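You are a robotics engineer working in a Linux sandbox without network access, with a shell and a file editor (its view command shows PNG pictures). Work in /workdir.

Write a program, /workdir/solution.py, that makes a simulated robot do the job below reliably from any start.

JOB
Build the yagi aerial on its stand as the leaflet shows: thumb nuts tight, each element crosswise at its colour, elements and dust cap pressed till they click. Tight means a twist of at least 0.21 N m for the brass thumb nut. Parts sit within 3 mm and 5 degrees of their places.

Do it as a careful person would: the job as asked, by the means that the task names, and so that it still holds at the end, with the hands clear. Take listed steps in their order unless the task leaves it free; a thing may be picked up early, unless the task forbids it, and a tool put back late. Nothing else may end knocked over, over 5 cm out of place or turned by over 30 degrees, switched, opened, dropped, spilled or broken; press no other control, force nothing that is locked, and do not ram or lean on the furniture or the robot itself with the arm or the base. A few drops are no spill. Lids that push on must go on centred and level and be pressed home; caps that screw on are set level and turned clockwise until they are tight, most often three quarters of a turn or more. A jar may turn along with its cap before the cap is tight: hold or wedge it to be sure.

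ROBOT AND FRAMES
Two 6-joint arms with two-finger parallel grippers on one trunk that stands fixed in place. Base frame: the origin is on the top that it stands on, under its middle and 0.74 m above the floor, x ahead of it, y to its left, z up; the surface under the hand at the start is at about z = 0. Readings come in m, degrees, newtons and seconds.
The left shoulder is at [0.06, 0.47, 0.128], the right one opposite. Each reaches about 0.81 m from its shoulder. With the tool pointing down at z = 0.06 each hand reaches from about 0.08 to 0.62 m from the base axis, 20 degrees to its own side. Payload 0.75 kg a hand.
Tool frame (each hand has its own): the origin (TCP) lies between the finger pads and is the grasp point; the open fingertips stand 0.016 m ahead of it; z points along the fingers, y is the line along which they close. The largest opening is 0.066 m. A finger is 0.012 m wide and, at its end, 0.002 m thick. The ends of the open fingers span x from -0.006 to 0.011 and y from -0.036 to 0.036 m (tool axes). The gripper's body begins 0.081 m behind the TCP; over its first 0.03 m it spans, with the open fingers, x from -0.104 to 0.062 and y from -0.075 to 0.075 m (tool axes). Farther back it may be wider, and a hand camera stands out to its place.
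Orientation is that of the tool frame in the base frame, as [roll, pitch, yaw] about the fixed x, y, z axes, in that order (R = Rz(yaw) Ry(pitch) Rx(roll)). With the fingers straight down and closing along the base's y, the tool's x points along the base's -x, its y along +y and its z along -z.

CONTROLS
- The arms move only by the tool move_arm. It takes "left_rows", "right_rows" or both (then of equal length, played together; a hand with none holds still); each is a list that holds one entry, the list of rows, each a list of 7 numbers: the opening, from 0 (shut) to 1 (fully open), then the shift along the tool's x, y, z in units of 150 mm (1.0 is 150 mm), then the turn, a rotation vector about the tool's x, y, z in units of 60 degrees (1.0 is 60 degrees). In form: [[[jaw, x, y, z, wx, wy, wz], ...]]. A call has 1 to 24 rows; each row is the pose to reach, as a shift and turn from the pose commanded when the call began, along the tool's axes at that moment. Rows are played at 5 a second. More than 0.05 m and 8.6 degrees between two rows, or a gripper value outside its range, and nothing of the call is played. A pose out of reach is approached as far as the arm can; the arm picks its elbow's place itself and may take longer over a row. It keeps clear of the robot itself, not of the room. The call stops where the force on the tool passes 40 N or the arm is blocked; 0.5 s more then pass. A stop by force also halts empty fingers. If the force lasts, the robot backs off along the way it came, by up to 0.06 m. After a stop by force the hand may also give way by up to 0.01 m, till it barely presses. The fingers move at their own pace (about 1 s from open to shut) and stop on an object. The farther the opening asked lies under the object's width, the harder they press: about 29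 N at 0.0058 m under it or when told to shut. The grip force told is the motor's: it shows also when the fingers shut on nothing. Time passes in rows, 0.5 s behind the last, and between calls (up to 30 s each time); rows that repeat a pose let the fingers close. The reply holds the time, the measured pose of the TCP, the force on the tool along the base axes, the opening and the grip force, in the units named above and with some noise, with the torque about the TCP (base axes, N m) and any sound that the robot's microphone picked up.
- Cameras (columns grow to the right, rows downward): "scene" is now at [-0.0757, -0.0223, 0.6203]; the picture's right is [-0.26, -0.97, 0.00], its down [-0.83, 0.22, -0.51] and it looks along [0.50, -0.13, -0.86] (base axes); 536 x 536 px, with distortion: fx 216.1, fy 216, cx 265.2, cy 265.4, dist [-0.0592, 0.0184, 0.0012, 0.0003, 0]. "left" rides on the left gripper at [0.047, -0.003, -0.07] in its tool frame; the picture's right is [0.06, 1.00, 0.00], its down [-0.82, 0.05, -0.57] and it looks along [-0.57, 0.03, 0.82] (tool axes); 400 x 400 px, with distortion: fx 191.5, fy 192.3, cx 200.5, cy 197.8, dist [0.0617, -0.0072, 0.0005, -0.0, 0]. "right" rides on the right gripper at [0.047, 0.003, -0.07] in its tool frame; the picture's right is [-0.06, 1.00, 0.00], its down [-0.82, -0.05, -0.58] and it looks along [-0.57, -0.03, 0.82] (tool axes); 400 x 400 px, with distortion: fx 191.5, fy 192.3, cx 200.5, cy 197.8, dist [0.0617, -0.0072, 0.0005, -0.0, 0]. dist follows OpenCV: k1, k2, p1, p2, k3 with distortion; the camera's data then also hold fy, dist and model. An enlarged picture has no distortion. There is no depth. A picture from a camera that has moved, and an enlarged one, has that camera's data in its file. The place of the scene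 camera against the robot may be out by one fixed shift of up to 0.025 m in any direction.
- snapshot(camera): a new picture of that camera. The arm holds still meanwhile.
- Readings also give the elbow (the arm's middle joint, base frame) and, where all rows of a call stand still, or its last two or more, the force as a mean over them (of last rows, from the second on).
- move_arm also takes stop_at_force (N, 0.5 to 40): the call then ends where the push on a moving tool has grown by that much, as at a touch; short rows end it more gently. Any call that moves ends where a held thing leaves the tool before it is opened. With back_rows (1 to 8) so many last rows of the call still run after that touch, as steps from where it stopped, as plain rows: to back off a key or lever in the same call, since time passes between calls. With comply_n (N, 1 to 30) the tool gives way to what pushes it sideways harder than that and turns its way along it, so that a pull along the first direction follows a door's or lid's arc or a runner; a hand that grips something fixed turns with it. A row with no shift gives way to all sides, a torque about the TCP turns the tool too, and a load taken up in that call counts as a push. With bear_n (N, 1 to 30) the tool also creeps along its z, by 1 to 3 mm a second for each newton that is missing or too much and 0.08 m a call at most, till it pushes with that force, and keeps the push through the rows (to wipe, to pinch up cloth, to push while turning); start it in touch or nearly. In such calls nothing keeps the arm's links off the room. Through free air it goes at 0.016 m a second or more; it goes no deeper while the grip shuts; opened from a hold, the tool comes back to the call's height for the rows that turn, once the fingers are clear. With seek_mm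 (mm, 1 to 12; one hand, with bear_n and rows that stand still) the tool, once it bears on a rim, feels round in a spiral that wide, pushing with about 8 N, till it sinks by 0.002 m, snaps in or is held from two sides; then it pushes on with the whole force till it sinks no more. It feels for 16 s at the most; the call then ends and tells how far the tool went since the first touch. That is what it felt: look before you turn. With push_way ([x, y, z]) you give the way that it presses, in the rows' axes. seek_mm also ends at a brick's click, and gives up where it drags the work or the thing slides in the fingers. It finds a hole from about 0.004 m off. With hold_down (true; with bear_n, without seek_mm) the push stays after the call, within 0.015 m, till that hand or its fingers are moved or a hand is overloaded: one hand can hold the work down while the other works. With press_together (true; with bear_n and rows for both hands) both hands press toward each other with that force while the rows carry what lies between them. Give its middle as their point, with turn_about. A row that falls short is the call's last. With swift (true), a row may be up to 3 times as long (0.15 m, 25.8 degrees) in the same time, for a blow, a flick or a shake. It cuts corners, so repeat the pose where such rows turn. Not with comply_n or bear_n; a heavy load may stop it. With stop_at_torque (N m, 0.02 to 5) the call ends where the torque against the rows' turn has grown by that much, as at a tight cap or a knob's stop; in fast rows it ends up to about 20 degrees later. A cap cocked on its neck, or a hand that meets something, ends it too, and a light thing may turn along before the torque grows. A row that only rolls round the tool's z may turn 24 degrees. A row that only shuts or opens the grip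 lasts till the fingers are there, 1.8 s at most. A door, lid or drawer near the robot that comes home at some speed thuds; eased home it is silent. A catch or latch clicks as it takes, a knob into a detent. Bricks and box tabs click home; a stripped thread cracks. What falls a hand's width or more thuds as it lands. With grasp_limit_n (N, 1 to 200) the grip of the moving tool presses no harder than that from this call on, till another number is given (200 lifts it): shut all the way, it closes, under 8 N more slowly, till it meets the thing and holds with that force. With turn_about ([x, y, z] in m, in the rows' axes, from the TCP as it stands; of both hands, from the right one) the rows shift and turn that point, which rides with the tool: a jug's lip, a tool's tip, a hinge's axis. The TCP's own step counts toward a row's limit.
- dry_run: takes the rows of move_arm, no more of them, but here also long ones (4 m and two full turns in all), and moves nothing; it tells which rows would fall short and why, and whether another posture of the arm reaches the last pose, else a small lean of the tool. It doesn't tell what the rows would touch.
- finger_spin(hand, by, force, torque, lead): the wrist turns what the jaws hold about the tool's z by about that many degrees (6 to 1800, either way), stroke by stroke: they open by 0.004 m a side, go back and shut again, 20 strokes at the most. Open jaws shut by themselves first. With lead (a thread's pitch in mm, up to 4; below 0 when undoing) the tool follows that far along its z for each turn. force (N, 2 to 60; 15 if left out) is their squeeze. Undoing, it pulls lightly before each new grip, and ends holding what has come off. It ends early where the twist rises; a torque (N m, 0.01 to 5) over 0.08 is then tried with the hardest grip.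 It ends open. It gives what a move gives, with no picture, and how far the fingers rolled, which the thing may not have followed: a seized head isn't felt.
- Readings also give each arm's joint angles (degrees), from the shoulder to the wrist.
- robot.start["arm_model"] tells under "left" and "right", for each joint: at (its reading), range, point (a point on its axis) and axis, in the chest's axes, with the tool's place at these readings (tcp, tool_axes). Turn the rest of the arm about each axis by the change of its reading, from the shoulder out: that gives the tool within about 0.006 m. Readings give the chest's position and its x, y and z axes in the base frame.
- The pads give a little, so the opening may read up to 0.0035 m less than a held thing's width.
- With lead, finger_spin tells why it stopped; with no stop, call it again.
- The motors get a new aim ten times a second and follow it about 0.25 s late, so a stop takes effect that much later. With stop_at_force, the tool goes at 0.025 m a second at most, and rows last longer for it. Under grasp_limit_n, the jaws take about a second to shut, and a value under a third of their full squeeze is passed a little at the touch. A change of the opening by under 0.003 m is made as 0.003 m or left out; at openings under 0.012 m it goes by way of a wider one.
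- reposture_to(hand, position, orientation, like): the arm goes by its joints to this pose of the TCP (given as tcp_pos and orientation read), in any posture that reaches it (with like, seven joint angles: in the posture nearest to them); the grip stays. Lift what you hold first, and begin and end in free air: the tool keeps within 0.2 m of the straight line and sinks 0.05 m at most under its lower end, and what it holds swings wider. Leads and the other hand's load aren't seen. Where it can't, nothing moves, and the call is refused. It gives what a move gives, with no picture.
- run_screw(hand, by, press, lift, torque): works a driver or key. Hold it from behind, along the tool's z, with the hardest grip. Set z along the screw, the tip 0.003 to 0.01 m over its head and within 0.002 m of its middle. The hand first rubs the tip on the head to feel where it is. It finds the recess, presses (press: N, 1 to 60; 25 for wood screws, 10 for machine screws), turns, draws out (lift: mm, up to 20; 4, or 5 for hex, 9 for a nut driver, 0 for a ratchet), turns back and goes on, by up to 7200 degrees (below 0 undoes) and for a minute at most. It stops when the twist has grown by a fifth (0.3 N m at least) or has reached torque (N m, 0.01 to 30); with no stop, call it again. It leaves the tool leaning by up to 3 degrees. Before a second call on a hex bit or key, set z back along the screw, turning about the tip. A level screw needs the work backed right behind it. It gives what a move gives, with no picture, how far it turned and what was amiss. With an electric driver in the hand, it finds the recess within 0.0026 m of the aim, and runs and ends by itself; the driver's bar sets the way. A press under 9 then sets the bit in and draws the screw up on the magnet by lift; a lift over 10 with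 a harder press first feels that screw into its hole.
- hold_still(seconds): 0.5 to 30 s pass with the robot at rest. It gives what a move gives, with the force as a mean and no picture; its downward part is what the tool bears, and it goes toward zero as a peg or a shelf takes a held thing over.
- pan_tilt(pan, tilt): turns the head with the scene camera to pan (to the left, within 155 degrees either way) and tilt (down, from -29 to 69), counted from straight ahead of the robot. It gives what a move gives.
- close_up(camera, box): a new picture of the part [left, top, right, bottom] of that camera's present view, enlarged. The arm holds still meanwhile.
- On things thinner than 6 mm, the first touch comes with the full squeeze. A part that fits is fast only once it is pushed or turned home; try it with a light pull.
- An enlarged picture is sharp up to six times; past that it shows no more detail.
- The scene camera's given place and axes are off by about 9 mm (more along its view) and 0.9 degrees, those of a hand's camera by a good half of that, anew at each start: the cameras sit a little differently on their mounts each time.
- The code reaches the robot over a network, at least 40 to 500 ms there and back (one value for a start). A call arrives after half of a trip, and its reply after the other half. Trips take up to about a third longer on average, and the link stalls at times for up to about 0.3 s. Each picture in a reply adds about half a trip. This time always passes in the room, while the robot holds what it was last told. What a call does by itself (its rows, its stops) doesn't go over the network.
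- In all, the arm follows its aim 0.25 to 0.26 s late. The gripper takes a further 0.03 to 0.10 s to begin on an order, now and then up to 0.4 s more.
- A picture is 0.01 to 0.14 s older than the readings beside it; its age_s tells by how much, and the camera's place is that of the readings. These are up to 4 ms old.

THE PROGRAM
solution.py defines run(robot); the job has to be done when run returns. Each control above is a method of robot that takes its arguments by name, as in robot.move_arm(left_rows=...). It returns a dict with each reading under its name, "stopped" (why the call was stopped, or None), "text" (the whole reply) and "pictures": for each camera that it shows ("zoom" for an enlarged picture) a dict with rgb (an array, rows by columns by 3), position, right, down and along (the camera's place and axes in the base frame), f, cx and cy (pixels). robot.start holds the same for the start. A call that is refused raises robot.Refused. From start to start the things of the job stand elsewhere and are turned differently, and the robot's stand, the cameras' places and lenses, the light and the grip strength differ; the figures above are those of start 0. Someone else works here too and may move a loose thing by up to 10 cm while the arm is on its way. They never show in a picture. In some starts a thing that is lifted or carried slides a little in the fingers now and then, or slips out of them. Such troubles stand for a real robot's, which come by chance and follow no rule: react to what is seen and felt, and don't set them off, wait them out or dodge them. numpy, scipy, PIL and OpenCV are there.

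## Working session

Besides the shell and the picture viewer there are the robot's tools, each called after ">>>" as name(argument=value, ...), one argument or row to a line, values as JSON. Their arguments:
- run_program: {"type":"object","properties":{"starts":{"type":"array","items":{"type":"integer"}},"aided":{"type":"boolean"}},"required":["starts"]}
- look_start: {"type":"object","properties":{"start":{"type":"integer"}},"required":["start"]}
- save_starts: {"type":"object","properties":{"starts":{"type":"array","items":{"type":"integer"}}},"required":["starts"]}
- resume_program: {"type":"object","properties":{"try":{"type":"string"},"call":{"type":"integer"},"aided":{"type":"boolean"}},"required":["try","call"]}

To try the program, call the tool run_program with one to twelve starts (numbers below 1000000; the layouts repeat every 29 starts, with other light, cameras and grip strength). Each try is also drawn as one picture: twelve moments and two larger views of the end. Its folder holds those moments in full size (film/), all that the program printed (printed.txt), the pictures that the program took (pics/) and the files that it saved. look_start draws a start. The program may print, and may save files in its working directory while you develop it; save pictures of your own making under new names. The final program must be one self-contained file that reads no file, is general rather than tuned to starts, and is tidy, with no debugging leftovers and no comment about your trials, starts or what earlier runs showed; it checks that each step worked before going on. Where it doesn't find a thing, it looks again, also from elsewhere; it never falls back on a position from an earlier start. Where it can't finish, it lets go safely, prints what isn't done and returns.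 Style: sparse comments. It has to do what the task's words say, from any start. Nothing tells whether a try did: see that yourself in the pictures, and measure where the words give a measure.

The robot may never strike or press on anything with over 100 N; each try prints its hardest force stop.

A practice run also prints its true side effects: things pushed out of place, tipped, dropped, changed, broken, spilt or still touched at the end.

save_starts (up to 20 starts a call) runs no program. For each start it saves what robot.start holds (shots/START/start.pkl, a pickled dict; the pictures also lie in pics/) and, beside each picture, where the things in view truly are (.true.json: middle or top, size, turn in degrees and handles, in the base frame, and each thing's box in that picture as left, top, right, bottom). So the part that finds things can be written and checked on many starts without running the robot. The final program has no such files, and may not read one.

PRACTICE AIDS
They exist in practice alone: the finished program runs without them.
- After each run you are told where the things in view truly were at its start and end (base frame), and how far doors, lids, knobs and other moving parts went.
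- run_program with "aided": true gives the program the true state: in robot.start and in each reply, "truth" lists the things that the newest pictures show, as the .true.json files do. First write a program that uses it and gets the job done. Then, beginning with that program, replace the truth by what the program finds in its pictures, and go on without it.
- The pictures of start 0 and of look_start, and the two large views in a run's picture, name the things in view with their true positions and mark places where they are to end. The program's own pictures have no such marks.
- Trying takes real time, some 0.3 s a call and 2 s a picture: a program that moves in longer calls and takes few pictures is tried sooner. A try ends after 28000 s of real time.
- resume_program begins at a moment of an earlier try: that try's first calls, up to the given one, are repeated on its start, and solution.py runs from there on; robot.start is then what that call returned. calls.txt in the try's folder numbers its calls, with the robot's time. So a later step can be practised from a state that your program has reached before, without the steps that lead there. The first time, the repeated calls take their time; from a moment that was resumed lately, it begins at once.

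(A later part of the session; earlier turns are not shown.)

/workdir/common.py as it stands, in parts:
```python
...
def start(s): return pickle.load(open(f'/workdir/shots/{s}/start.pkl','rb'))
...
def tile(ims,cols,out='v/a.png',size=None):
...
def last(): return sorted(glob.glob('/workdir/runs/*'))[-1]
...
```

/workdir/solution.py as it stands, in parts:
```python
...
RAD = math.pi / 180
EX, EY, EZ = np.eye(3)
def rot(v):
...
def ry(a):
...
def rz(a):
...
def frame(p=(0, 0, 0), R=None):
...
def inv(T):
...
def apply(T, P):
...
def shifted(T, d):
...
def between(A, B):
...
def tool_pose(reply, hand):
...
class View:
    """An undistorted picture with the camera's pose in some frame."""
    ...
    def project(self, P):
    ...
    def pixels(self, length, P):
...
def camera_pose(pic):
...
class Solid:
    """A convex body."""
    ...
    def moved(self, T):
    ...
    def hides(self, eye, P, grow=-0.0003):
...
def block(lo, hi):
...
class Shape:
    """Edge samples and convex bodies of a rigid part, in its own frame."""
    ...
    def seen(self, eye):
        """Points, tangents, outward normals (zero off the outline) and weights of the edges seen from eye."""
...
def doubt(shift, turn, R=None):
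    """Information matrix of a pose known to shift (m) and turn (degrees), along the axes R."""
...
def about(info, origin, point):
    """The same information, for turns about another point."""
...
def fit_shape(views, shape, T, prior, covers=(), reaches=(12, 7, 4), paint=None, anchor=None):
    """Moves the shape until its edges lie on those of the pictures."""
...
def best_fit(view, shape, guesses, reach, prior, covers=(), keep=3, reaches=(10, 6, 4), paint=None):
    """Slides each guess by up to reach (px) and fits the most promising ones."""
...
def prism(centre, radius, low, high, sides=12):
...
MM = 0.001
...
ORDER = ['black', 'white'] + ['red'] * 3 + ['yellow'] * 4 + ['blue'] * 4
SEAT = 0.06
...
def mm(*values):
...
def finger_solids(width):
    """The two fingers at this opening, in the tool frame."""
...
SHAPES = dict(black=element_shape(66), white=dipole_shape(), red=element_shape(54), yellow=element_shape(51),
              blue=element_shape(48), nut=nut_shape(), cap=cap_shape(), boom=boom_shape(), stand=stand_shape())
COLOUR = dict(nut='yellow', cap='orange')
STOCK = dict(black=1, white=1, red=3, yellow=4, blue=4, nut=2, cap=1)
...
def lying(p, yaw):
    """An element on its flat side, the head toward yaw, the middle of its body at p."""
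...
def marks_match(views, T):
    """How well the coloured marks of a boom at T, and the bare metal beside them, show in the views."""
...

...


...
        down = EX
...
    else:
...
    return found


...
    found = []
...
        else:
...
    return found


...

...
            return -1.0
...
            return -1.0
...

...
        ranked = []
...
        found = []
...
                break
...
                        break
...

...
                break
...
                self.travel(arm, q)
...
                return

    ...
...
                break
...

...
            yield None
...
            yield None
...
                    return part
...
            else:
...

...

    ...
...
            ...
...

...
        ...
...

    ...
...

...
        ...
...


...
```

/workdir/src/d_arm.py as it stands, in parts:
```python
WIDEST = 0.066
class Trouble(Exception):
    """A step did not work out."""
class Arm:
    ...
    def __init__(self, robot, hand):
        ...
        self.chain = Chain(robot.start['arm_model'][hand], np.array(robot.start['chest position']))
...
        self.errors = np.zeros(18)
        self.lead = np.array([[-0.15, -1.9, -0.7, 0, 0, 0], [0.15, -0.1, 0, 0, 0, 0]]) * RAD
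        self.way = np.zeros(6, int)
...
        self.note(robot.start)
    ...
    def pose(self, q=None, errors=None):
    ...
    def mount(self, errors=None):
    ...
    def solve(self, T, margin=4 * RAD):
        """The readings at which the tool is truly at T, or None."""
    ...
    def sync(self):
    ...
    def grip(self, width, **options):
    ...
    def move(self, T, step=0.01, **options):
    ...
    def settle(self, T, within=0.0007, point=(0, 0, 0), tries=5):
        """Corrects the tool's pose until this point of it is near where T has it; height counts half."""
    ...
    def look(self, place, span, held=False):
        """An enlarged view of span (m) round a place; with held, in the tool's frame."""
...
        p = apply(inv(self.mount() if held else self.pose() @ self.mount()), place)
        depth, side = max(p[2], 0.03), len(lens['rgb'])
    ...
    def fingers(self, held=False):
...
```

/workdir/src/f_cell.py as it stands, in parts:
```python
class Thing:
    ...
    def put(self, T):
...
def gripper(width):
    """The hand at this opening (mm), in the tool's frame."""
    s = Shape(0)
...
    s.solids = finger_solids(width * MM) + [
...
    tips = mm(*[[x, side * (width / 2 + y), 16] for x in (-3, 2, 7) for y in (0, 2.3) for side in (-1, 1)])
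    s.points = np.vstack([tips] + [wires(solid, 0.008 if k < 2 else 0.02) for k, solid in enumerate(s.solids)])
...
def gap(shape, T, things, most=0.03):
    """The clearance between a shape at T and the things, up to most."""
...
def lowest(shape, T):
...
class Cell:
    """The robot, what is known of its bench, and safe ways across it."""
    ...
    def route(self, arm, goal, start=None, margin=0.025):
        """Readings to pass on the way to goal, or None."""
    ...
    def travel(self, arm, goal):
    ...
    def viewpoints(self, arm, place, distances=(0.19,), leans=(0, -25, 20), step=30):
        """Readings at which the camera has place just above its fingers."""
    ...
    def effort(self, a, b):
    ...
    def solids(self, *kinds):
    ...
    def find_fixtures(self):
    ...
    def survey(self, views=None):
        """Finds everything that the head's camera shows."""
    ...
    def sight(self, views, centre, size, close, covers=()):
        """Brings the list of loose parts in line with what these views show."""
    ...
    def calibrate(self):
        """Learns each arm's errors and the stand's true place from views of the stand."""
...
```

>>> run_program(
  starts=[1],
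  aided=true,
)

```text
start 1: the program ran to its end; ended at 110 s after 67 calls; force stops 0; side effects: none; picture: runs/016_start1/film.png
truly, at the start (base frame, m): aerial boom middle [0.378, 0.154, 0.01], turned -93.0 degrees; brass thumb nut middle [0.59, 0.279, 0.008], turned -62.0 degrees; brass thumb nut middle [0.498, 0.361, 0.008], turned -172.0 degrees; black reflector middle [0.158, 0.598, 0.006], turned -76.0 degrees; white dipole middle [0.162, 0.323, 0.008], turned -70.0 degrees; red director middle [0.208, 0.415, 0.006], turned 176.0 degrees; red director middle [0.234, 0.693, 0.006], turned 52.0 degrees; red director middle [0.32, -0.168, 0.009], turned 89.0 degrees; yellow director middle [0.47, 0.429, 0.006], turned 30.0 degrees; yellow director middle [0.166, 0.137, 0.006], turned -71.0 degrees; yellow director middle [0.366, -0.38, 0.006], turned 125.0 degrees; yellow director middle [0.208, -0.182, 0.006], turned -28.0 degrees; blue director middle [0.371, 0.616, 0.006], turned -164.0 degrees; blue director middle [0.395, -0.193, 0.006], turned 93.0 degrees; blue director middle [0.195, -0.432, 0.006], turned 70.0 degrees; blue director middle [0.401, -0.291, 0.006], turned 29.0 degrees
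truly, at the end (base frame, m): aerial boom middle [0.378, 0.154, 0.01], turned -93.0 degrees; brass thumb nut middle [0.59, 0.279, 0.008], turned -62.0 degrees; brass thumb nut middle [0.498, 0.361, 0.008], turned -172.0 degrees; white dipole middle [0.162, 0.323, 0.008], turned -70.0 degrees; red director middle [0.208, 0.415, 0.006], turned 176.0 degrees; red director middle [0.32, -0.168, 0.009], turned 89.0 degrees; yellow director middle [0.47, 0.429, 0.006], turned 30.0 degrees; yellow director middle [0.166, 0.137, 0.006], turned -71.0 degrees; yellow director middle [0.366, -0.38, 0.006], turned 125.0 degrees; yellow director middle [0.208, -0.182, 0.006], turned -28.0 degrees; blue director middle [0.371, 0.616, 0.006], turned -164.0 degrees; blue director middle [0.395, -0.193, 0.006], turned 93.0 degrees; blue director middle [0.195, -0.432, 0.006], turned 70.0 degrees; blue director middle [0.401, -0.291, 0.006], turned 29.0 degrees; orange dust cap middle [0.461, 0.603, 0.007], turned 154.0 degrees; left element block middle [0.29, 0.485, 0.01], turned -90.0 degrees
```

```bash
cd /workdir; cat $(ls -d runs/* | tail -1)/log.txt
```

```text
parts [('yellow', [430, 426, 6]), ('red', [304, -156, 8]), ('blue', [371, -189, 6]), ('blue', [374, -285, 3]), ('cap', [426, 599, 8]), ('red', [202, 689, 4]), ('blue', [176, -426, 6]), ('nut', [463, 361, 8]), ('red', [186, 418, 5]), ('yellow', [181, -170, 5]), ('blue', [344, 615, 5]), ('yellow', [352, -372, 7]), ('white', [136, 330, 5]), ('yellow', [143, 154, 6]), ('nut', [552, 279, 8])] 25.098
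cal left 45 score 0.627 spread 34.74 miss [ 19.77 -17.53   7.88]
cal left 425 score 0.764 spread 15.339 miss [-0.15 -1.96  8.5 ]
cal left 45 score 0.654 spread 2.454 miss [-4.48 -0.29 -0.83]
cal left 425 score 0.703 spread 1.617 miss [-1.89  0.25 -2.24]
cal left 425 score 0.654 spread 0.905 miss [0.11 1.33 1.33]
cal left 45 score 0.669 spread 0.941 miss [-0.84 -0.56  0.04]
cal left 45 score 0.648 spread 0.85 miss [ 0.29 -0.78 -0.18]
cal left 45 score 0.59 spread 0.804 miss [ 0.09 -0.92 -0.05]
cal left 45 score 0.644 spread 0.784 miss [-0.77 -0.64 -0.54]
cal right 425 score 0.794 spread 18.894 miss [-14.36  -3.52   3.46]
cal right 425 score 0.77 spread 3.72 miss [-0.95  1.62 -1.99]
cal right 425 score 0.778 spread 1.457 miss [ 0.03 -0.82 -0.11]
cal right 425 score 0.761 spread 1.21 miss [ 1.04 -0.87 -3.53]
cal right 425 score 0.767 spread 1.298 miss [-1.16 -1.9   3.54]
cal right 425 score 0.702 spread 1.083 miss [-0.06 -1.44  0.62]
cal right 425 score 0.694 spread 0.869 miss [-0.2  -0.52  0.52]
cal right 425 score 0.77 spread 0.907 miss [-0.25  1.06  2.48]
cal right 425 score 0.771 spread 0.778 miss [-0.04  0.19  0.84]
errors [array([ 1.51, -0.05, -0.45, -2.97, -2.31, -2.04,  0.  ,  0.04,  0.01,  0.33, -0.1 ,  0.  ,  0.08,  4.34, -2.67,  0.16, -0.52,  0.08]), array([ 0.14,  0.51, -0.17, -0.77, -0.16,  1.22,  0.  , -0.05, -0.01, -0.06,  0.16,  0.  , -8.28,  4.83,  8.63,  0.09,  0.14, -0.37])] [297.7  329.91   0.05]
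resid [0.95 1.05 1.22 0.23 0.25 0.11]
parts [('yellow', [462, 414, 6]), ('red', [327, -166, 8]), ('blue', [395, -199, 6]), ('blue', [396, -295, 4]), ('cap', [459, 588, 8]), ('red', [237, 681, 4]), ('blue', [196, -434, 6]), ('nut', [494, 349, 8]), ('red', [217, 410, 5]), ('yellow', [204, -177, 5]), ('blue', [378, 605, 5]), ('yellow', [373, -382, 7]), ('white', [166, 323, 5]), ('yellow', [170, 146, 6]), ('nut', [582, 266, 8])] 82.53
```

```bash
cd /workdir; python3 - <<'E'
p='/workdir/src/d_arm.py'; s=open(p).read()
s=s.replace("        self.nominal_eye = inv(tool_pose(robot.start, hand)) @ camera_pose(robot.start['pictures'][hand])\n",
"        self.lens = robot.start['pictures'][hand]\n        self.nominal_eye = inv(tool_pose(robot.start, hand)) @ camera_pose(self.lens)\n")
s=s.replace("        lens = self.robot.start['pictures'][self.hand]\n","        lens = self.lens\n")
s=s.replace("self.jaw, self.load = 1.0, None","self.jaw, self.load, self.hold = 1.0, None, None")
open(p,'w').write(s)
p='/workdir/src/f_cell.py'; s=open(p).read()
a=s.index("    lump = Solid("); b=s.index("    tips = mm(")
s=s[:a]+'''    lump = Solid([mm(x, y, z) for x, z in ((-30, -76), (-72, -72), (-110, -92), (-90, -145), (-30, -145)) for y in (-32, 32)])
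    s.solids = finger_solids(width * MM) + [
        block(mm(-33, -39 - width / 2, -81), mm(29, 39 + width / 2, -54)), block(mm(-39, -79, -119), mm(39, 79, -77)),
        block(mm(30, -23, -108), mm(66, 23, -67)), block(mm(-43, -39, -230), mm(43, 39, -115)), lump]
'''+s[b:]
open(p,'w').write(s)
E
cat > src/g_hands.py <<'E'


BACK = 0.035


class Grasp:
    """A way to hold a part: the tool's pose in the part's frame, and the width between the fingers."""

    def __init__(self, point, approach, closing, width, cost=0.0, centre=2.0):
        self.T = frame(point, np.c_[np.cross(closing, approach), closing, approach]) @ frame(mm(-centre, 0, -16))
        self.width, self.cost, self.opening = width * MM, cost, (width + 14) * MM


def backed(T, distance):
    return T @ frame([0, 0, -distance])


def raised(T, height):
    return shifted(T, EZ * height)


@functools.lru_cache(None)
def grasps(kind):
    """Ways to carry a part as it lies."""
    if kind in ORDER:
        down = EX
        styles = ([(mm(-3.2, 0, 11), EY, 24, 0.3), (mm(3.5, 0, 9), EZ, 42, 0), (mm(3, 0, 27), EY, 10, 1), (mm(2.5, 0, -7.5), EY, 8, 1.5)]
                  if kind == 'white' else [(mm(3.6, 0, 14), EY, 18, 0), (mm(3, 0, 4), EZ, 32.6, 0.3), (mm(2.5, 0, -7.5), EY, 8, 1.2)])
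    else:
        down, width = -EZ, 30 if kind == 'nut' else 16
        styles = [(mm(0, 0, 4 if kind == 'nut' else 5), rz(a * RAD)[:, 0], width, 0) for a in range(0, 180, 15)]
    found, alone = [], [Thing(kind, np.eye(4))]
    for (point, closing, width, cost), tilt, side, rise in itertools.product(styles, (0, 15, -15, 30, -30), (1, -1), (0, 2.5)):
        lift = (rise + 5 * abs(math.sin(tilt * RAD))) * MM
        if kind in ORDER or not rise:
            grasp = Grasp(point - down * lift, rot(closing * tilt * RAD) @ down, closing * side, width,
                          cost + abs(tilt) / (30 if kind in ORDER else 5) + rise / 3, 2.0 if kind in ORDER else 0.0)
            if gap(gripper(round(width) + 5), grasp.T, alone) > 0.0014:
                found.append(grasp)
    return found


@functools.lru_cache(None)
def slanted(kind):
    """Ways to take a lying element so that the hand can stand it up."""
    found = []
    for tilt, cost in ((40, 0), (35, 0.3), (44, 0.3)):
        approach = np.array([math.cos(tilt * RAD), 0, -math.sin(tilt * RAD)])
        if kind == 'white':
            corner, wire = mm(-8, 0, 20.9), mm(0, 0, 13.7)
            point = corner + approach * ((wire - corner) @ approach - 3 * MM) + np.cross(EY, approach) * MM
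        else:
            point = mm(4.2, 0, 15.8) + np.cross(EY, approach) * 5 * MM
        found.append(Grasp(point, approach, EY, 24 if kind == 'white' else 18, cost))
    return found


class Hands(Cell):
    """Finding, taking and laying down loose things."""

    def reachable(self, arm, T, opening, things, back=BACK):
        """How free (up to 5 mm) the fingers are on their way in to T; below zero where they cannot go."""
        qs = [arm.solve(backed(T, d)) for d in (0, back)]
        if any(q is None or q[4] < 0.22 or q[2] < 0.33 for q in qs):
            return -1.0
        hand = gripper(round(opening / MM / 2) * 2)
        if lowest(hand, T) < -0.001 or gap(hand, T, things, 0.002) < 0.0002:
            return -1.0
        return min([gap(hand, backed(T, d), things, 0.005) for d in (0.003, 0.012, 0.024)] + [self.room(arm, qs[1], things, opening, 0.005)])

    def choices(self, T, options, things, arms=None, count=6):
        """The best (cost, arm, grasp) for a part at T."""
        ranked = []
        for arm, grasp in itertools.product(arms or self.arms, options):
            q = arm.solve(T @ grasp.T)
            if q is not None:
                lean = math.acos(min(1, -(T @ grasp.T)[2, 2]))
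                ranked.append((grasp.cost + 0.5 * lean + 0.15 * self.effort(q, arm.q) + max(0, 0.8 - q[2]) * 2, arm, grasp))
        found = []
        for cost, arm, grasp in sorted(ranked, key=lambda r: r[0]):
            if len(found) >= count and cost > sorted(f[0] for f in found)[count - 1]:
                break
            for spare, extra in ((14, 0), (9, 0.8), (6, 2)):
                fitted = copy.copy(grasp)
                fitted.opening = grasp.width + spare * MM
                room = self.reachable(arm, T @ grasp.T, fitted.opening, things)
                if room > 0.0015:
                    found.append((cost + extra + max(0, 0.0045 - room) * 700, arm, fitted))
                    if room > 0.003:
                        break
        return sorted(found, key=lambda f: f[0])[:count]

    def inspect(self, place, arms=None, skip=0, span=0.2):
        """Looks closely at a place and what lies round it."""
        options = []
        for arm in sorted(arms or self.arms, key=lambda a: np.linalg.norm(a.chain.base[:2] - place[:2])):
            tall = [s for t in self.things() if t.kind != 'pole' and t.hi[2] > 0.015 and (t.built or t.kind not in STOCK) for s in t.solids]
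            around = place + mm(*[[x, y, 2] for x in (-12, 0, 12) for y in (-12, 0, 12)])
            for q in self.viewpoints(arm, place, (0.19,) if not skip else (0.19, 0.25)):
                eye = (arm.pose(q) @ arm.mount())[:3, 3]
                hidden = np.mean(np.any([s.hides(eye, around) for s in tall], 0))
                options.append((self.effort(q, arm.q) + 4 * hidden + 1.5 * (1 + arm.pose(q)[2, 2]) * 8, arm, q))
            if len(options) > 3:
                break
        options.sort(key=lambda o: o[0])
        for _, arm, q in options[min(skip * 5, len(options) - 1):]:
            if self.route(arm, q) is not None:
                arm.jaw = 1.0
                self.travel(arm, q)
                self.sight([arm.look(place, span)], place[:2], span * 1.4, True, arm.fingers())
                return

    def loose(self, kind):
        return [t for t in self.parts if t.kind == kind and not t.built]

    def confirm(self, part):
        """Makes sure of a part's pose; false if it is not there."""
        for skip in range(3):
            if part not in self.parts or part.sure:
                break
            self.inspect(part.middle, skip=skip)
        if part in self.parts and not part.sure:
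            self.parts.remove(part)
        return part in self.parts

    def find(self, kind, near):
        """A loose part of this kind, closely seen."""
        def hiding_places():
            yield from self.lost
            yield None
            yield from (apply(self.stand.T, mm(x, 0, 10)) for x in (-20, 90, 400, 490, 250))
            yield from (np.array([x, y, 0.01]) for x, y in itertools.product((0.18, 0.08, 0.3), (0.62, -0.62)))
            yield from (np.array([x, y * side, 0.01]) for side, x in zip((1, -1, 1, -1), (0.2, 0.33, 0.46, 0.1)) for y in np.arange(-0.6, 0.61, 0.15))
            yield None
        for place in hiding_places():
            while self.loose(kind):
                part = min(self.loose(kind), key=lambda t: np.linalg.norm(t.middle - near) - 0.05 * t.sure)
                if self.confirm(part) and part.kind == kind:
                    self.lost = []
                    return part
                self.lost.append(part.middle)
            if place is None:
                self.survey()
            else:
                self.inspect(place, span=0.3)
        raise Trouble('no %s part is to be found' % kind)

    def refit(self, view, thing, T, slack, turn, covers):
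        """The pose of a thing that should be within slack (m) of T."""
        scale = view.pixels(MM, apply(T, thing.shape.solids[0].corners.mean(0)))
        paint = view.paint.get(COLOUR.get(thing.kind, thing.kind))
        reaches = tuple(int(np.clip(k * scale, 3, 14)) for k in (3, 2, 1.2, 0.8))
        prior = doubt(slack, turn)
        fits = [fit_shape([view], thing.shape, T, prior, covers, reaches, paint)]
        if fits[0].score < 0.68:
            fits.append(best_fit(view, thing.shape, [T], 2 * slack / MM * scale, prior, covers, 1, reaches, paint))
        return max(fits, key=lambda fit: fit.score)

    def covers(self, arm, place, *without):
        near = [t for t in self.things(*without) if t.kind != 'pole' and max((t.lo - place).max(), (place - t.hi).max()) < 0.07]
        load = [s.moved(arm.pose() @ arm.hold) for s in arm.load.shape.solids] if arm.load else []
        return arm.fingers() + load + [s for t in near for s in t.solids]

    def pick(self, arm, part, grasp):
        arm.jaw = min(1.0, grasp.opening / WIDEST)
        self.travel(arm, arm.solve(backed(part.T @ grasp.T, BACK), 0))
        upright = 1.5 if part.kind in COLOUR else 5
        for distance in (0.02, 0.009):
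            view = arm.look(part.middle, 0.085)
            fit = self.refit(view, part, part.T, 0.005, upright, self.covers(arm, part.middle, part))
            self.debug('pick', part.kind, arm.hand, 'score', fit.score, 'shift', between(part.T, fit.T) * [1e3, 1e3, 1e3, 57, 57, 57], 'low', lowest(part.shape, fit.T) * 1e3)
            if fit.score < 0.5 or abs(fit.T[:3, 3] - part.T[:3, 3]).max() > 0.015:
                part.sure = False
                arm.move(backed(arm.pose(), 0.02))
                raise Trouble('the %s part is not where it was' % part.kind)
            part.put(fit.T)
            arm.move(backed(part.T @ grasp.T, distance), 0.005)
        goal = part.T @ grasp.T
        arm.settle(backed(goal, 0.009))
        stop = arm.move(goal, 0.003)
        arm.settle(goal, 0.0009, tries=2)
        self.debug('   at', between(goal, arm.pose()) * [1e3, 1e3, 1e3, 57, 57, 57], stop)
        width = arm.grip(0)
        arm.load, arm.hold = part, inv(arm.pose()) @ part.T
        self.debug('   width', width * 1e3, grasp.width * 1e3)
        if not grasp.width - 0.005 < width < grasp.width + 0.003:
            self.release(arm, grasp.opening)
            raise Trouble('the fingers missed the %s part' % part.kind)
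        arm.move(raised(arm.pose(), 0.03))
        self.check_hold(arm, 0.003, 8)

    def check_hold(self, arm, slack=0.002, turn=4):
        """Measures how the load sits in the fingers."""
        part = arm.load
        view = arm.look(apply(arm.hold, part.shape.solids[0].corners.mean(0)), 0.075, True)
        fit = self.refit(view, part, arm.hold, slack, turn, arm.fingers(True))
        self.debug('   hold', part.kind, fit.score, between(arm.hold, fit.T) * [1e3, 1e3, 1e3, 57, 57, 57])
        if fit.score < 0.45 or arm.width < 0.004:
            raise Trouble('the %s part has slipped' % part.kind)
        arm.hold = fit.T
        return view

    def release(self, arm, opening, back=BACK):
        part = arm.load
        part.put(arm.pose() @ arm.hold)
        part.sure, arm.load = False, None
        arm.grip(opening)
        arm.move(backed(arm.pose(), back))

    def lay(self, arm, T, opening):
        part = arm.load
        self.travel(arm, arm.solve(raised(T, 0.025) @ inv(arm.hold), 0))
        self.check_hold(arm)
        arm.move(raised(T, 0.008) @ inv(arm.hold))
        arm.move(T @ inv(arm.hold), 0.003)
        self.release(arm, opening)
        part.put(T)
        part.sure = True

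    def spots(self, part, near, extra=()):
        """Free places on the bench for a part, the nearest first."""
        things = self.things(part) + list(extra)
        places = [np.array([x, y, 0.0]) for x in np.arange(0.13, 0.48, 0.025) for y in np.arange(-0.6, 0.61, 0.04)]
        disc = Shape(0)
        disc.solids = [prism((0, 0), 0.036, 0.001, 0.02, 16)]
        return (p for p in sorted(places, key=lambda p: np.linalg.norm((p - near)[:2])) if gap(disc, frame(p), things, 0.012) >= 0.012)

    def restage(self, part, takers, near, extra=()):
        """Lays an element where one of the takers, each (arm, grasp), can get it."""
        things = self.things(part)
        carriers = [c for arm in self.arms for c in self.choices(part.T, grasps(part.kind), things, [arm], 5)]
        carriers.sort(key=lambda c: c[0])
        best, half = None, 0.008 if part.kind == 'white' else 0.006
        for count, p in enumerate(self.spots(part, near, extra) if carriers else []):
            if best and count > best[-1] + 12:
                break
            for yaw, (taker, slant) in itertools.product(np.arange(12) * 30 * RAD, takers):
                T = lying(p + EZ * half, yaw)
                q = taker.solve(T @ slant.T, 12 * RAD)
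                if q is None or q[4] < 0.5 or q[2] < 0.7:
                    continue
                base = slant.cost + 2 * np.linalg.norm((p - near)[:2]) + 0.3 * abs(q[3]) + 0.1 * abs(q[5])
                if best and base + carriers[0][0] > best[0] or self.reachable(taker, T @ slant.T, slant.opening + 0.01, things + list(extra)) < 0.004:
                    continue
                for cost, arm, grasp in carriers:
                    there = arm.solve(T @ grasp.T)
                    if there is not None:
                        cost += base + 0.15 * self.effort(there, arm.solve(part.T @ grasp.T)) + 0.3 * (arm is not taker)
                        if (not best or cost < best[0]) and self.reachable(arm, T @ grasp.T, grasp.opening, things) > 0.003:
                            best = (cost, arm, grasp, T, count)
        if not best:
            raise Trouble('no way to move the %s part' % part.kind)
        _, arm, grasp, T, _ = best
        self.debug('restage', part.kind, arm.hand, 'width', grasp.width, 'open', grasp.opening, 'from', part.middle * 1e3, 'to', T[:3, 3] * 1e3)
        self.pick(arm, part, grasp)
        self.lay(arm, T, grasp.width + 0.012)
E
cat > src/h_job.py <<'E'


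class Job(Hands):
    """The steps of the leaflet."""

    def __init__(self, robot):
        super().__init__(robot)
        self.lost = []

    def seat(self):
        return self.stand.T @ frame([0, 0, SEAT])

    def boom_fit(self, arm, T, xs, slack, turn, held=False):
        """The boom's pose from views of the stretches at xs."""
        views = [arm.look(apply(T, [x, 0, 0]), span, held) for x, span in xs]
        covers = arm.fingers(held)
        guesses = [T @ frame([shift, 0, 0]) for shift in ((-0.02, 0, 0.02) if slack > 0.006 else (0,))]
        prior = about(doubt(slack, turn), apply(T, [xs[0][0], 0, 0]), T[:3, 3])
        fits = [best_fit(views[0], SHAPES['boom'], [G], views[0].pixels(min(2 * slack, 0.014), apply(T, [xs[0][0], 0, 0])), prior, covers) for G in guesses]
        fit = max(fits, key=lambda fit: fit.score + 0.03 * marks_match(views, fit.T))
        return fit_shape(views, SHAPES['boom'], fit.T, prior, covers, (8, 5, 3), anchor=T)

    def mount_boom(self):
        boom, seat = self.boom, self.seat()
        things = self.things(boom)
        options = []
        for arm, x, tilt, side in itertools.product(self.arms, (228, 213, 243), (0, 15, -15, 28, -28), (1, -1)):
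            grasp = Grasp(mm(x, 0, -15 + 5 * abs(math.sin(tilt * RAD))), ry(tilt * RAD) @ -EZ, EY * side, 22, 0, 0)
            ends = [arm.solve(T @ grasp.T) for T in (boom.T, seat, raised(seat, 0.05))]
            if all(q is not None and q[2] > 0.4 for q in ends):
                cost = abs(x - 228) / 10 + abs(tilt) / 20 + 2 * (side > 0) + max(0, 1.0 - min(q[2] for q in ends))
                options.append((cost, arm, grasp))
        for cost, arm, grasp in sorted(options, key=lambda o: o[0]):
            if self.reachable(arm, boom.T @ grasp.T, grasp.opening, things) > 0.003:
                break
        else:
            raise Trouble('no way to take the boom')
        x = grasp.T[0, 3]
        ahead = -np.sign(grasp.T[0, 0])
        self.debug('boom', arm.hand, cost, x, ahead)
        arm.jaw = 1.0
        self.travel(arm, arm.solve(backed(boom.T @ grasp.T, 0.07), 0))
        for distance, slack in ((0.03, 0.012), (0.012, 0.003)):
            fit = self.boom_fit(arm, boom.T, [(x + 0.03 * ahead, 0.16), (x + 0.15 * ahead, 0.12)], slack, (0.5, 0.5, 2))
            self.debug('   fit', fit.score, between(boom.T, fit.T) * [1e3, 1e3, 1e3, 57, 57, 57])
            if fit.score < 0.45:
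                raise Trouble('the boom is not where it was')
            boom.put(fit.T)
            arm.move(backed(boom.T @ grasp.T, distance))
            arm.jaw = grasp.opening / WIDEST
        arm.settle(backed(boom.T @ grasp.T, 0.012))
        arm.move(boom.T @ grasp.T, 0.004)
        width = arm.grip(0)
        arm.load, arm.hold = boom, inv(arm.pose()) @ boom.T
        self.debug('   width', width)
        arm.move(raised(arm.pose(), 0.05))

        def measure_hold(slack):
            fit = self.boom_fit(arm, arm.hold, [(x + 0.02 * ahead, 0.1), (0.04 if ahead < 0 else 0.42, 0.07)], slack, (1, 3, 1), True)
            self.debug('   hold', fit.score, between(arm.hold, fit.T) * [1e3, 1e3, 1e3, 57, 57, 57])
            if fit.score < 0.4:
                raise Trouble('the boom has slipped')
            arm.hold = fit.T
        measure_hold(0.003)
        aside = self.stand.T[:3, 1] * (-0.035 * np.sign(self.stand.T[0, 1]))
        self.travel(arm, arm.solve(shifted(seat, aside + EZ * 0.045) @ inv(arm.hold), 0))
        measure_hold(0.003)
        views = [arm.look(apply(self.stand.T, p), span) for p, span in ((mm(30, 0, 55), 0.09), (mm(110, 0, 20), 0.16))]
        fit = fit_shape(views, SHAPES['stand'], self.stand.T, about(doubt(0.002, 0.3), arm.pose()[:3, 3], self.stand.T[:3, 3]),
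                        self.covers(arm, seat[:3, 3], self.stand), (10, 6, 4))
        self.debug('   stand', fit.score, between(self.stand.T, fit.T) * [1e3, 1e3, 1e3, 57, 57, 57])
        seat = fit.T @ frame([0, 0, SEAT])
        holes = apply(arm.hold, mm(27, 0, -20))
        arm.move(raised(seat, 0.047) @ inv(arm.hold))
        arm.move(raised(seat, 0.037) @ inv(arm.hold), 0.004)
        self.debug('   settle', arm.settle(raised(seat, 0.037) @ inv(arm.hold), 0.0005, holes, 8))
        self.snap('above')
        for height in (0.03, 0.024, 0.012, 0):
            stop = arm.move(raised(seat, height) @ inv(arm.hold), 0.003)
            self.debug('   down', height, stop, between(raised(seat, height), arm.pose() @ arm.hold) * [1e3, 1e3, 1e3, 57, 57, 57], arm.reply[arm.hand + '_wrist_force'])
            self.snap('down')
        measure_hold(0.003)
        self.release(arm, 0.04)
        boom.put(self.seat())
        boom.built = True
E
cat > src/xdev.py <<'E'


import pickle,time,os,traceback
from PIL import Image
np.set_printoptions(precision=2,suppress=True,linewidth=170)
LOG=open('log.txt','w'); T0=time.time()
class Proxy:
    def __init__(s,robot): s.r=robot; s.n=0; s.start=robot.start; s.Refused=robot.Refused; s.truth={}; s.clock=0
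    def __getattr__(s,k):
        f=getattr(s.r,k)
        def g(**kw):
            r=f(**kw); s.n+=1; s.clock=r.get('clock',s.clock)
            for l in r.get('text','').split('\n'):
                if any(w in l for w in('sound','click','thud','crack','heard','left the')): print('   SAY',s.n,l[:200],file=LOG,flush=True)
            return r
        return g
def debug(self,*a): print(f'[{self.robot.n}]',*[round(float(x),3) if isinstance(x,(float,np.floating)) else x for x in a],file=LOG,flush=True)
def snap(self,tag,place=None,size=90):
    w=self.robot.r.start['pictures']['scene'] if not hasattr(self,'w') else self.w
    self.robot.pan_tilt(pan=0,tilt=56); w=self.robot.snapshot(camera='scene')['pictures']['scene']; v=View(w,self.scene_error@camera_pose(w))
    c=np.clip(v.project(apply(self.stand.T,mm(40,0,60)) if place is None else place)-size/2,0,536-size).astype(int).tolist()
    z=self.robot.close_up(camera='scene',box=c+[x+size for x in c])['pictures']['zoom']
    Image.fromarray(z['rgb']).save(f'snap_{self.robot.n:04d}_{tag}.png')
def save(c,name):
    arms=[{k:v for k,v in a.__dict__.items() if k not in('robot','chain','load')} for a in c.arms]
    th=lambda t:None if t is None else dict(kind=t.kind,T=t.T,sure=t.sure,built=t.built,corners=[s.corners for s in t.shape.solids],rows=t.shape.rows if t.kind=='furniture' else None,extra={k:v for k,v in t.__dict__.items() if k in('slot','home')})
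    extra={k:v for k,v in c.__dict__.items() if k not in('robot','arms','body','furniture','parts','stand','boom') and isinstance(v,(int,float,list,dict,np.ndarray,bool))}
    try: pickle.dumps(extra)
    except Exception: extra=dict(scene_error=c.scene_error)
    pickle.dump(dict(n=c.robot.n,start=c.robot.start,arms=arms,furniture=[th(t) for t in c.furniture],parts=[th(t) for t in c.parts],stand=th(c.stand),boom=th(c.boom),extra=extra),open(f'ck_{name}.pkl','wb'))
    c.debug('CHECKPOINT',name,'calls',c.robot.n,'clock',c.robot.clock,'real',round(time.time()-T0),'cpu',round(time.process_time()))
def load(robot,path):
    d=pickle.load(open(path,'rb')); robot.start=d['start']; robot.n=d['n']; c=Job(robot)
    for a,s in zip(c.arms,d['arms']): a.__dict__.update(s)
    def th(x):
        if x is None: return None
        sh=None
        if x['kind']=='furniture': sh=Shape(0); sh.solids=[Solid(k) for k in x['corners']]; sh.rows=x['rows']
        t=Thing(x['kind'],x['T'],sh,x['sure']); t.built=x['built']; t.__dict__.update(x.get('extra',{})); return t
    c.furniture=[th(x) for x in d['furniture']]; c.parts=[th(x) for x in d['parts']]; c.stand=th(d['stand']); c.boom=th(d['boom']); c.__dict__.update(d['extra'])
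    return c
Cell.debug=debug; Cell.snap=snap
E
cat > src/x5.py <<'E'
def run(robot):
    c=Job(Proxy(robot))
    for a in c.arms:
        a.sync(); T=a.pose(); a.move(shifted(T,[0,0,max(0.01,.27-T[2,3])]),.04)
    c.find_fixtures(); c.calibrate(); save(c,'cal')
    c.mount_boom(); c.snap('end'); save(c,'boom')
E
cat > build.sh <<'E'
#!/bin/bash
cd /workdir; cat src/[a-m]_*.py src/xdev.py src/$1.py > solution.py; python3 -m py_compile solution.py
E
./build.sh x5
python3 - <<'E'
from dev import *
for k in ('red','white','nut','cap'): print(k,len(grasps(k)),sorted({(round(g.width*1e3),round(g.cost,1)) for g in grasps(k)})[:30])
for k in ('red','white'):
    for g in slanted(k): print(k,gap(gripper(round(g.width*1e3)+8),g.T,[Thing(k,np.eye(4))])*1e3,lowest(gripper(30),lying([0,0,.006 if k=='red' else .008],0)@g.T)*1e3)
E
```

```text
red 46 [(8, 1.7), (8, 2.2), (8, 2.5), (8, 3.0), (18, 0.0), (18, 0.5), (18, 0.8), (18, 1.0), (18, 1.3), (18, 1.8), (33, 0.3), (33, 0.8), (33, 1.1), (33, 1.3), (33, 1.6), (33, 2.1)]
white 52 [(8, 2.0), (8, 2.5), (8, 2.8), (8, 3.3), (10, 2.0), (10, 2.8), (24, 0.3), (24, 0.8), (24, 1.1), (24, 1.3), (24, 1.6), (24, 2.1), (42, 0.0), (42, 0.5), (42, 0.8), (42, 1.0), (42, 1.3), (42, 1.8)]
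nut 120 [(30, 0.0), (30, 3.0), (30, 6.0)]
cap 120 [(16, 0.0), (16, 3.0), (16, 6.0)]
red 3.103728818653215 1.7999999999999996
red 2.3847712342255765 1.800000000000003
red 3.7082058284335186 1.8000000000000012
white 2.418272869553713 7.48708226909911
white 2.3867995390736194 7.412176379330851
white 2.5444462583047134 7.641980955101218
```

>>> run_program(
  starts=[1],
  aided=true,
)

```text
start 1: the program ran to its end; ended at 165 s after 117 calls; force stops 0; side effects: none; picture: runs/017_start1/film.png
truly, at the start (base frame, m): aerial boom middle [0.378, 0.154, 0.01], turned -93.0 degrees; brass thumb nut middle [0.59, 0.279, 0.008], turned -62.0 degrees; brass thumb nut middle [0.498, 0.361, 0.008], turned -172.0 degrees; black reflector middle [0.158, 0.598, 0.006], turned -76.0 degrees; white dipole middle [0.162, 0.323, 0.008], turned -70.0 degrees; red director middle [0.208, 0.415, 0.006], turned 176.0 degrees; red director middle [0.234, 0.693, 0.006], turned 52.0 degrees; red director middle [0.32, -0.168, 0.009], turned 89.0 degrees; yellow director middle [0.47, 0.429, 0.006], turned 30.0 degrees; yellow director middle [0.166, 0.137, 0.006], turned -71.0 degrees; yellow director middle [0.366, -0.38, 0.006], turned 125.0 degrees; yellow director middle [0.208, -0.182, 0.006], turned -28.0 degrees; blue director middle [0.371, 0.616, 0.006], turned -164.0 degrees; blue director middle [0.395, -0.193, 0.006], turned 93.0 degrees; blue director middle [0.195, -0.432, 0.006], turned 70.0 degrees; blue director middle [0.401, -0.291, 0.006], turned 29.0 degrees
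truly, at the end (base frame, m): aerial boom middle [0.291, 0.101, 0.05], turned -90.0 degrees; brass thumb nut middle [0.59, 0.279, 0.008], turned -62.0 degrees; brass thumb nut middle [0.498, 0.361, 0.008], turned -172.0 degrees; black reflector middle [0.158, 0.598, 0.006], turned -76.0 degrees; white dipole middle [0.162, 0.323, 0.008], turned -70.0 degrees; red director middle [0.208, 0.415, 0.006], turned 176.0 degrees; red director middle [0.234, 0.693, 0.006], turned 52.0 degrees; red director middle [0.32, -0.168, 0.009], turned 89.0 degrees; yellow director middle [0.47, 0.429, 0.006], turned 30.0 degrees; yellow director middle [0.166, 0.137, 0.006], turned -71.0 degrees; yellow director middle [0.366, -0.38, 0.006], turned 125.0 degrees; yellow director middle [0.208, -0.182, 0.006], turned -28.0 degrees; blue director middle [0.371, 0.616, 0.006], turned -164.0 degrees; blue director middle [0.395, -0.193, 0.006], turned 93.0 degrees; blue director middle [0.195, -0.432, 0.006], turned 70.0 degrees; blue director middle [0.401, -0.291, 0.006], turned 29.0 degrees
```

```bash
cd /workdir; grep -v '\] cal' $(ls -d runs/* | tail -1)/log.txt; cat > snaps.py <<'E'
from common import *
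import sys
F=sorted(glob.glob((sys.argv[1] if len(sys.argv)>1 else last())+'/snap_*.png'))[-12:]
ims=[np.array(Image.open(f).convert('RGB')) for f in F]
for im,f in zip(ims,F): cv2.putText(im,f.split('snap_')[1][:-4],(5,25),0,.8,(255,0,255),2)
tile(ims,4,size=390)
E
python3 snaps.py
```

```text
[66] errors [array([ 1.47,  0.04, -0.51, -2.95, -2.3 , -1.97,  0.  ,  0.04,  0.01,  0.19, -0.13, -0.  ,  0.16,  4.36, -2.61,  0.18, -0.57,  0.09]), array([ 0.13,  0.47, -0.41, -0.79,  0.03,  1.21,  0.  , -0.02, -0.02, -0.07,  0.35, -0.  , -8.22,  4.92,  8.64,  0.09,  0.11, -0.36])] [298.13 329.76  -0.  ]
[66] resid [0.86 1.21 1.22 0.26 0.22 0.14]
[66] CHECKPOINT cal calls 66 clock 103.5 real 83 cpu 9
[66] boom left 0.0 0.228 -1.0
[71]    fit 0.715 [ 0.59  1.67  3.07  0.34 -0.05  0.07]
[74]    fit 0.697 [-0.18  0.07 -0.06  0.03 -0.03  0.04]
[81]    width 0.022
[84]    hold 0.546 [ 0.76  0.23  1.31  0.14  0.38 -0.11]
[87]    hold 0.601 [ 0.19 -0.22 -0.02  0.08  0.04  0.06]
[89]    stand 0.422 [ 0.23 -1.98  1.69  0.11 -0.11  0.07]
[91]    settle 0.0
[95]    down 0.03 None [ 0.25  0.78  1.03  0.06 -0.16  0.11] [1.4, -1.5, 3.3]
[99]    down 0.024 None [ 0.77  1.04  0.62  0.35 -0.04 -0.03] [-0.7, 3.5, 0.2]
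[103]    down 0.012 None [ 1.08  0.88  4.9   0.24 -0.12 -0.1 ] [1.2, 2.0, 14.1]
[107]    down 0 None [ 1.37  0.33 12.68 -0.45 -0.43 -0.16] [-1.4, 6.3, 26.5]
[112]    hold 0.671 [  1.24   1.49 -25.05  -0.09  -5.71  -0.36]
[117] CHECKPOINT boom calls 117 clock 164.3 real 150 cpu 12
```

```bash
cd /workdir && ls && wc -l src/*.py && cat build.sh
```

```text
D.pkl
__pycache__
build.sh
c_parts_old.py
cal.pkl
cal2.pkl
calib_dev.py
common.py
dev.py
mont.py
pics
runs
shots
snaps.py
solution.py
src
start0
survey.py
t.py
v
  171 src/a_kin.py
  316 src/b_fit.py
  136 src/c_parts.py
  146 src/d_arm.py
  199 src/e_see.py
  318 src/f_cell.py
  256 src/g_hands.py
   85 src/h_job.py
   43 src/x1.py
   21 src/x2.py
   37 src/x3.py
   14 src/x4.py
    6 src/x5.py
   40 src/xbase.py
   42 src/xdev.py
 1830 total
#!/bin/bash
cd /workdir; cat src/[a-m]_*.py src/xdev.py src/$1.py > solution.py; python3 -m py_compile solution.py
```

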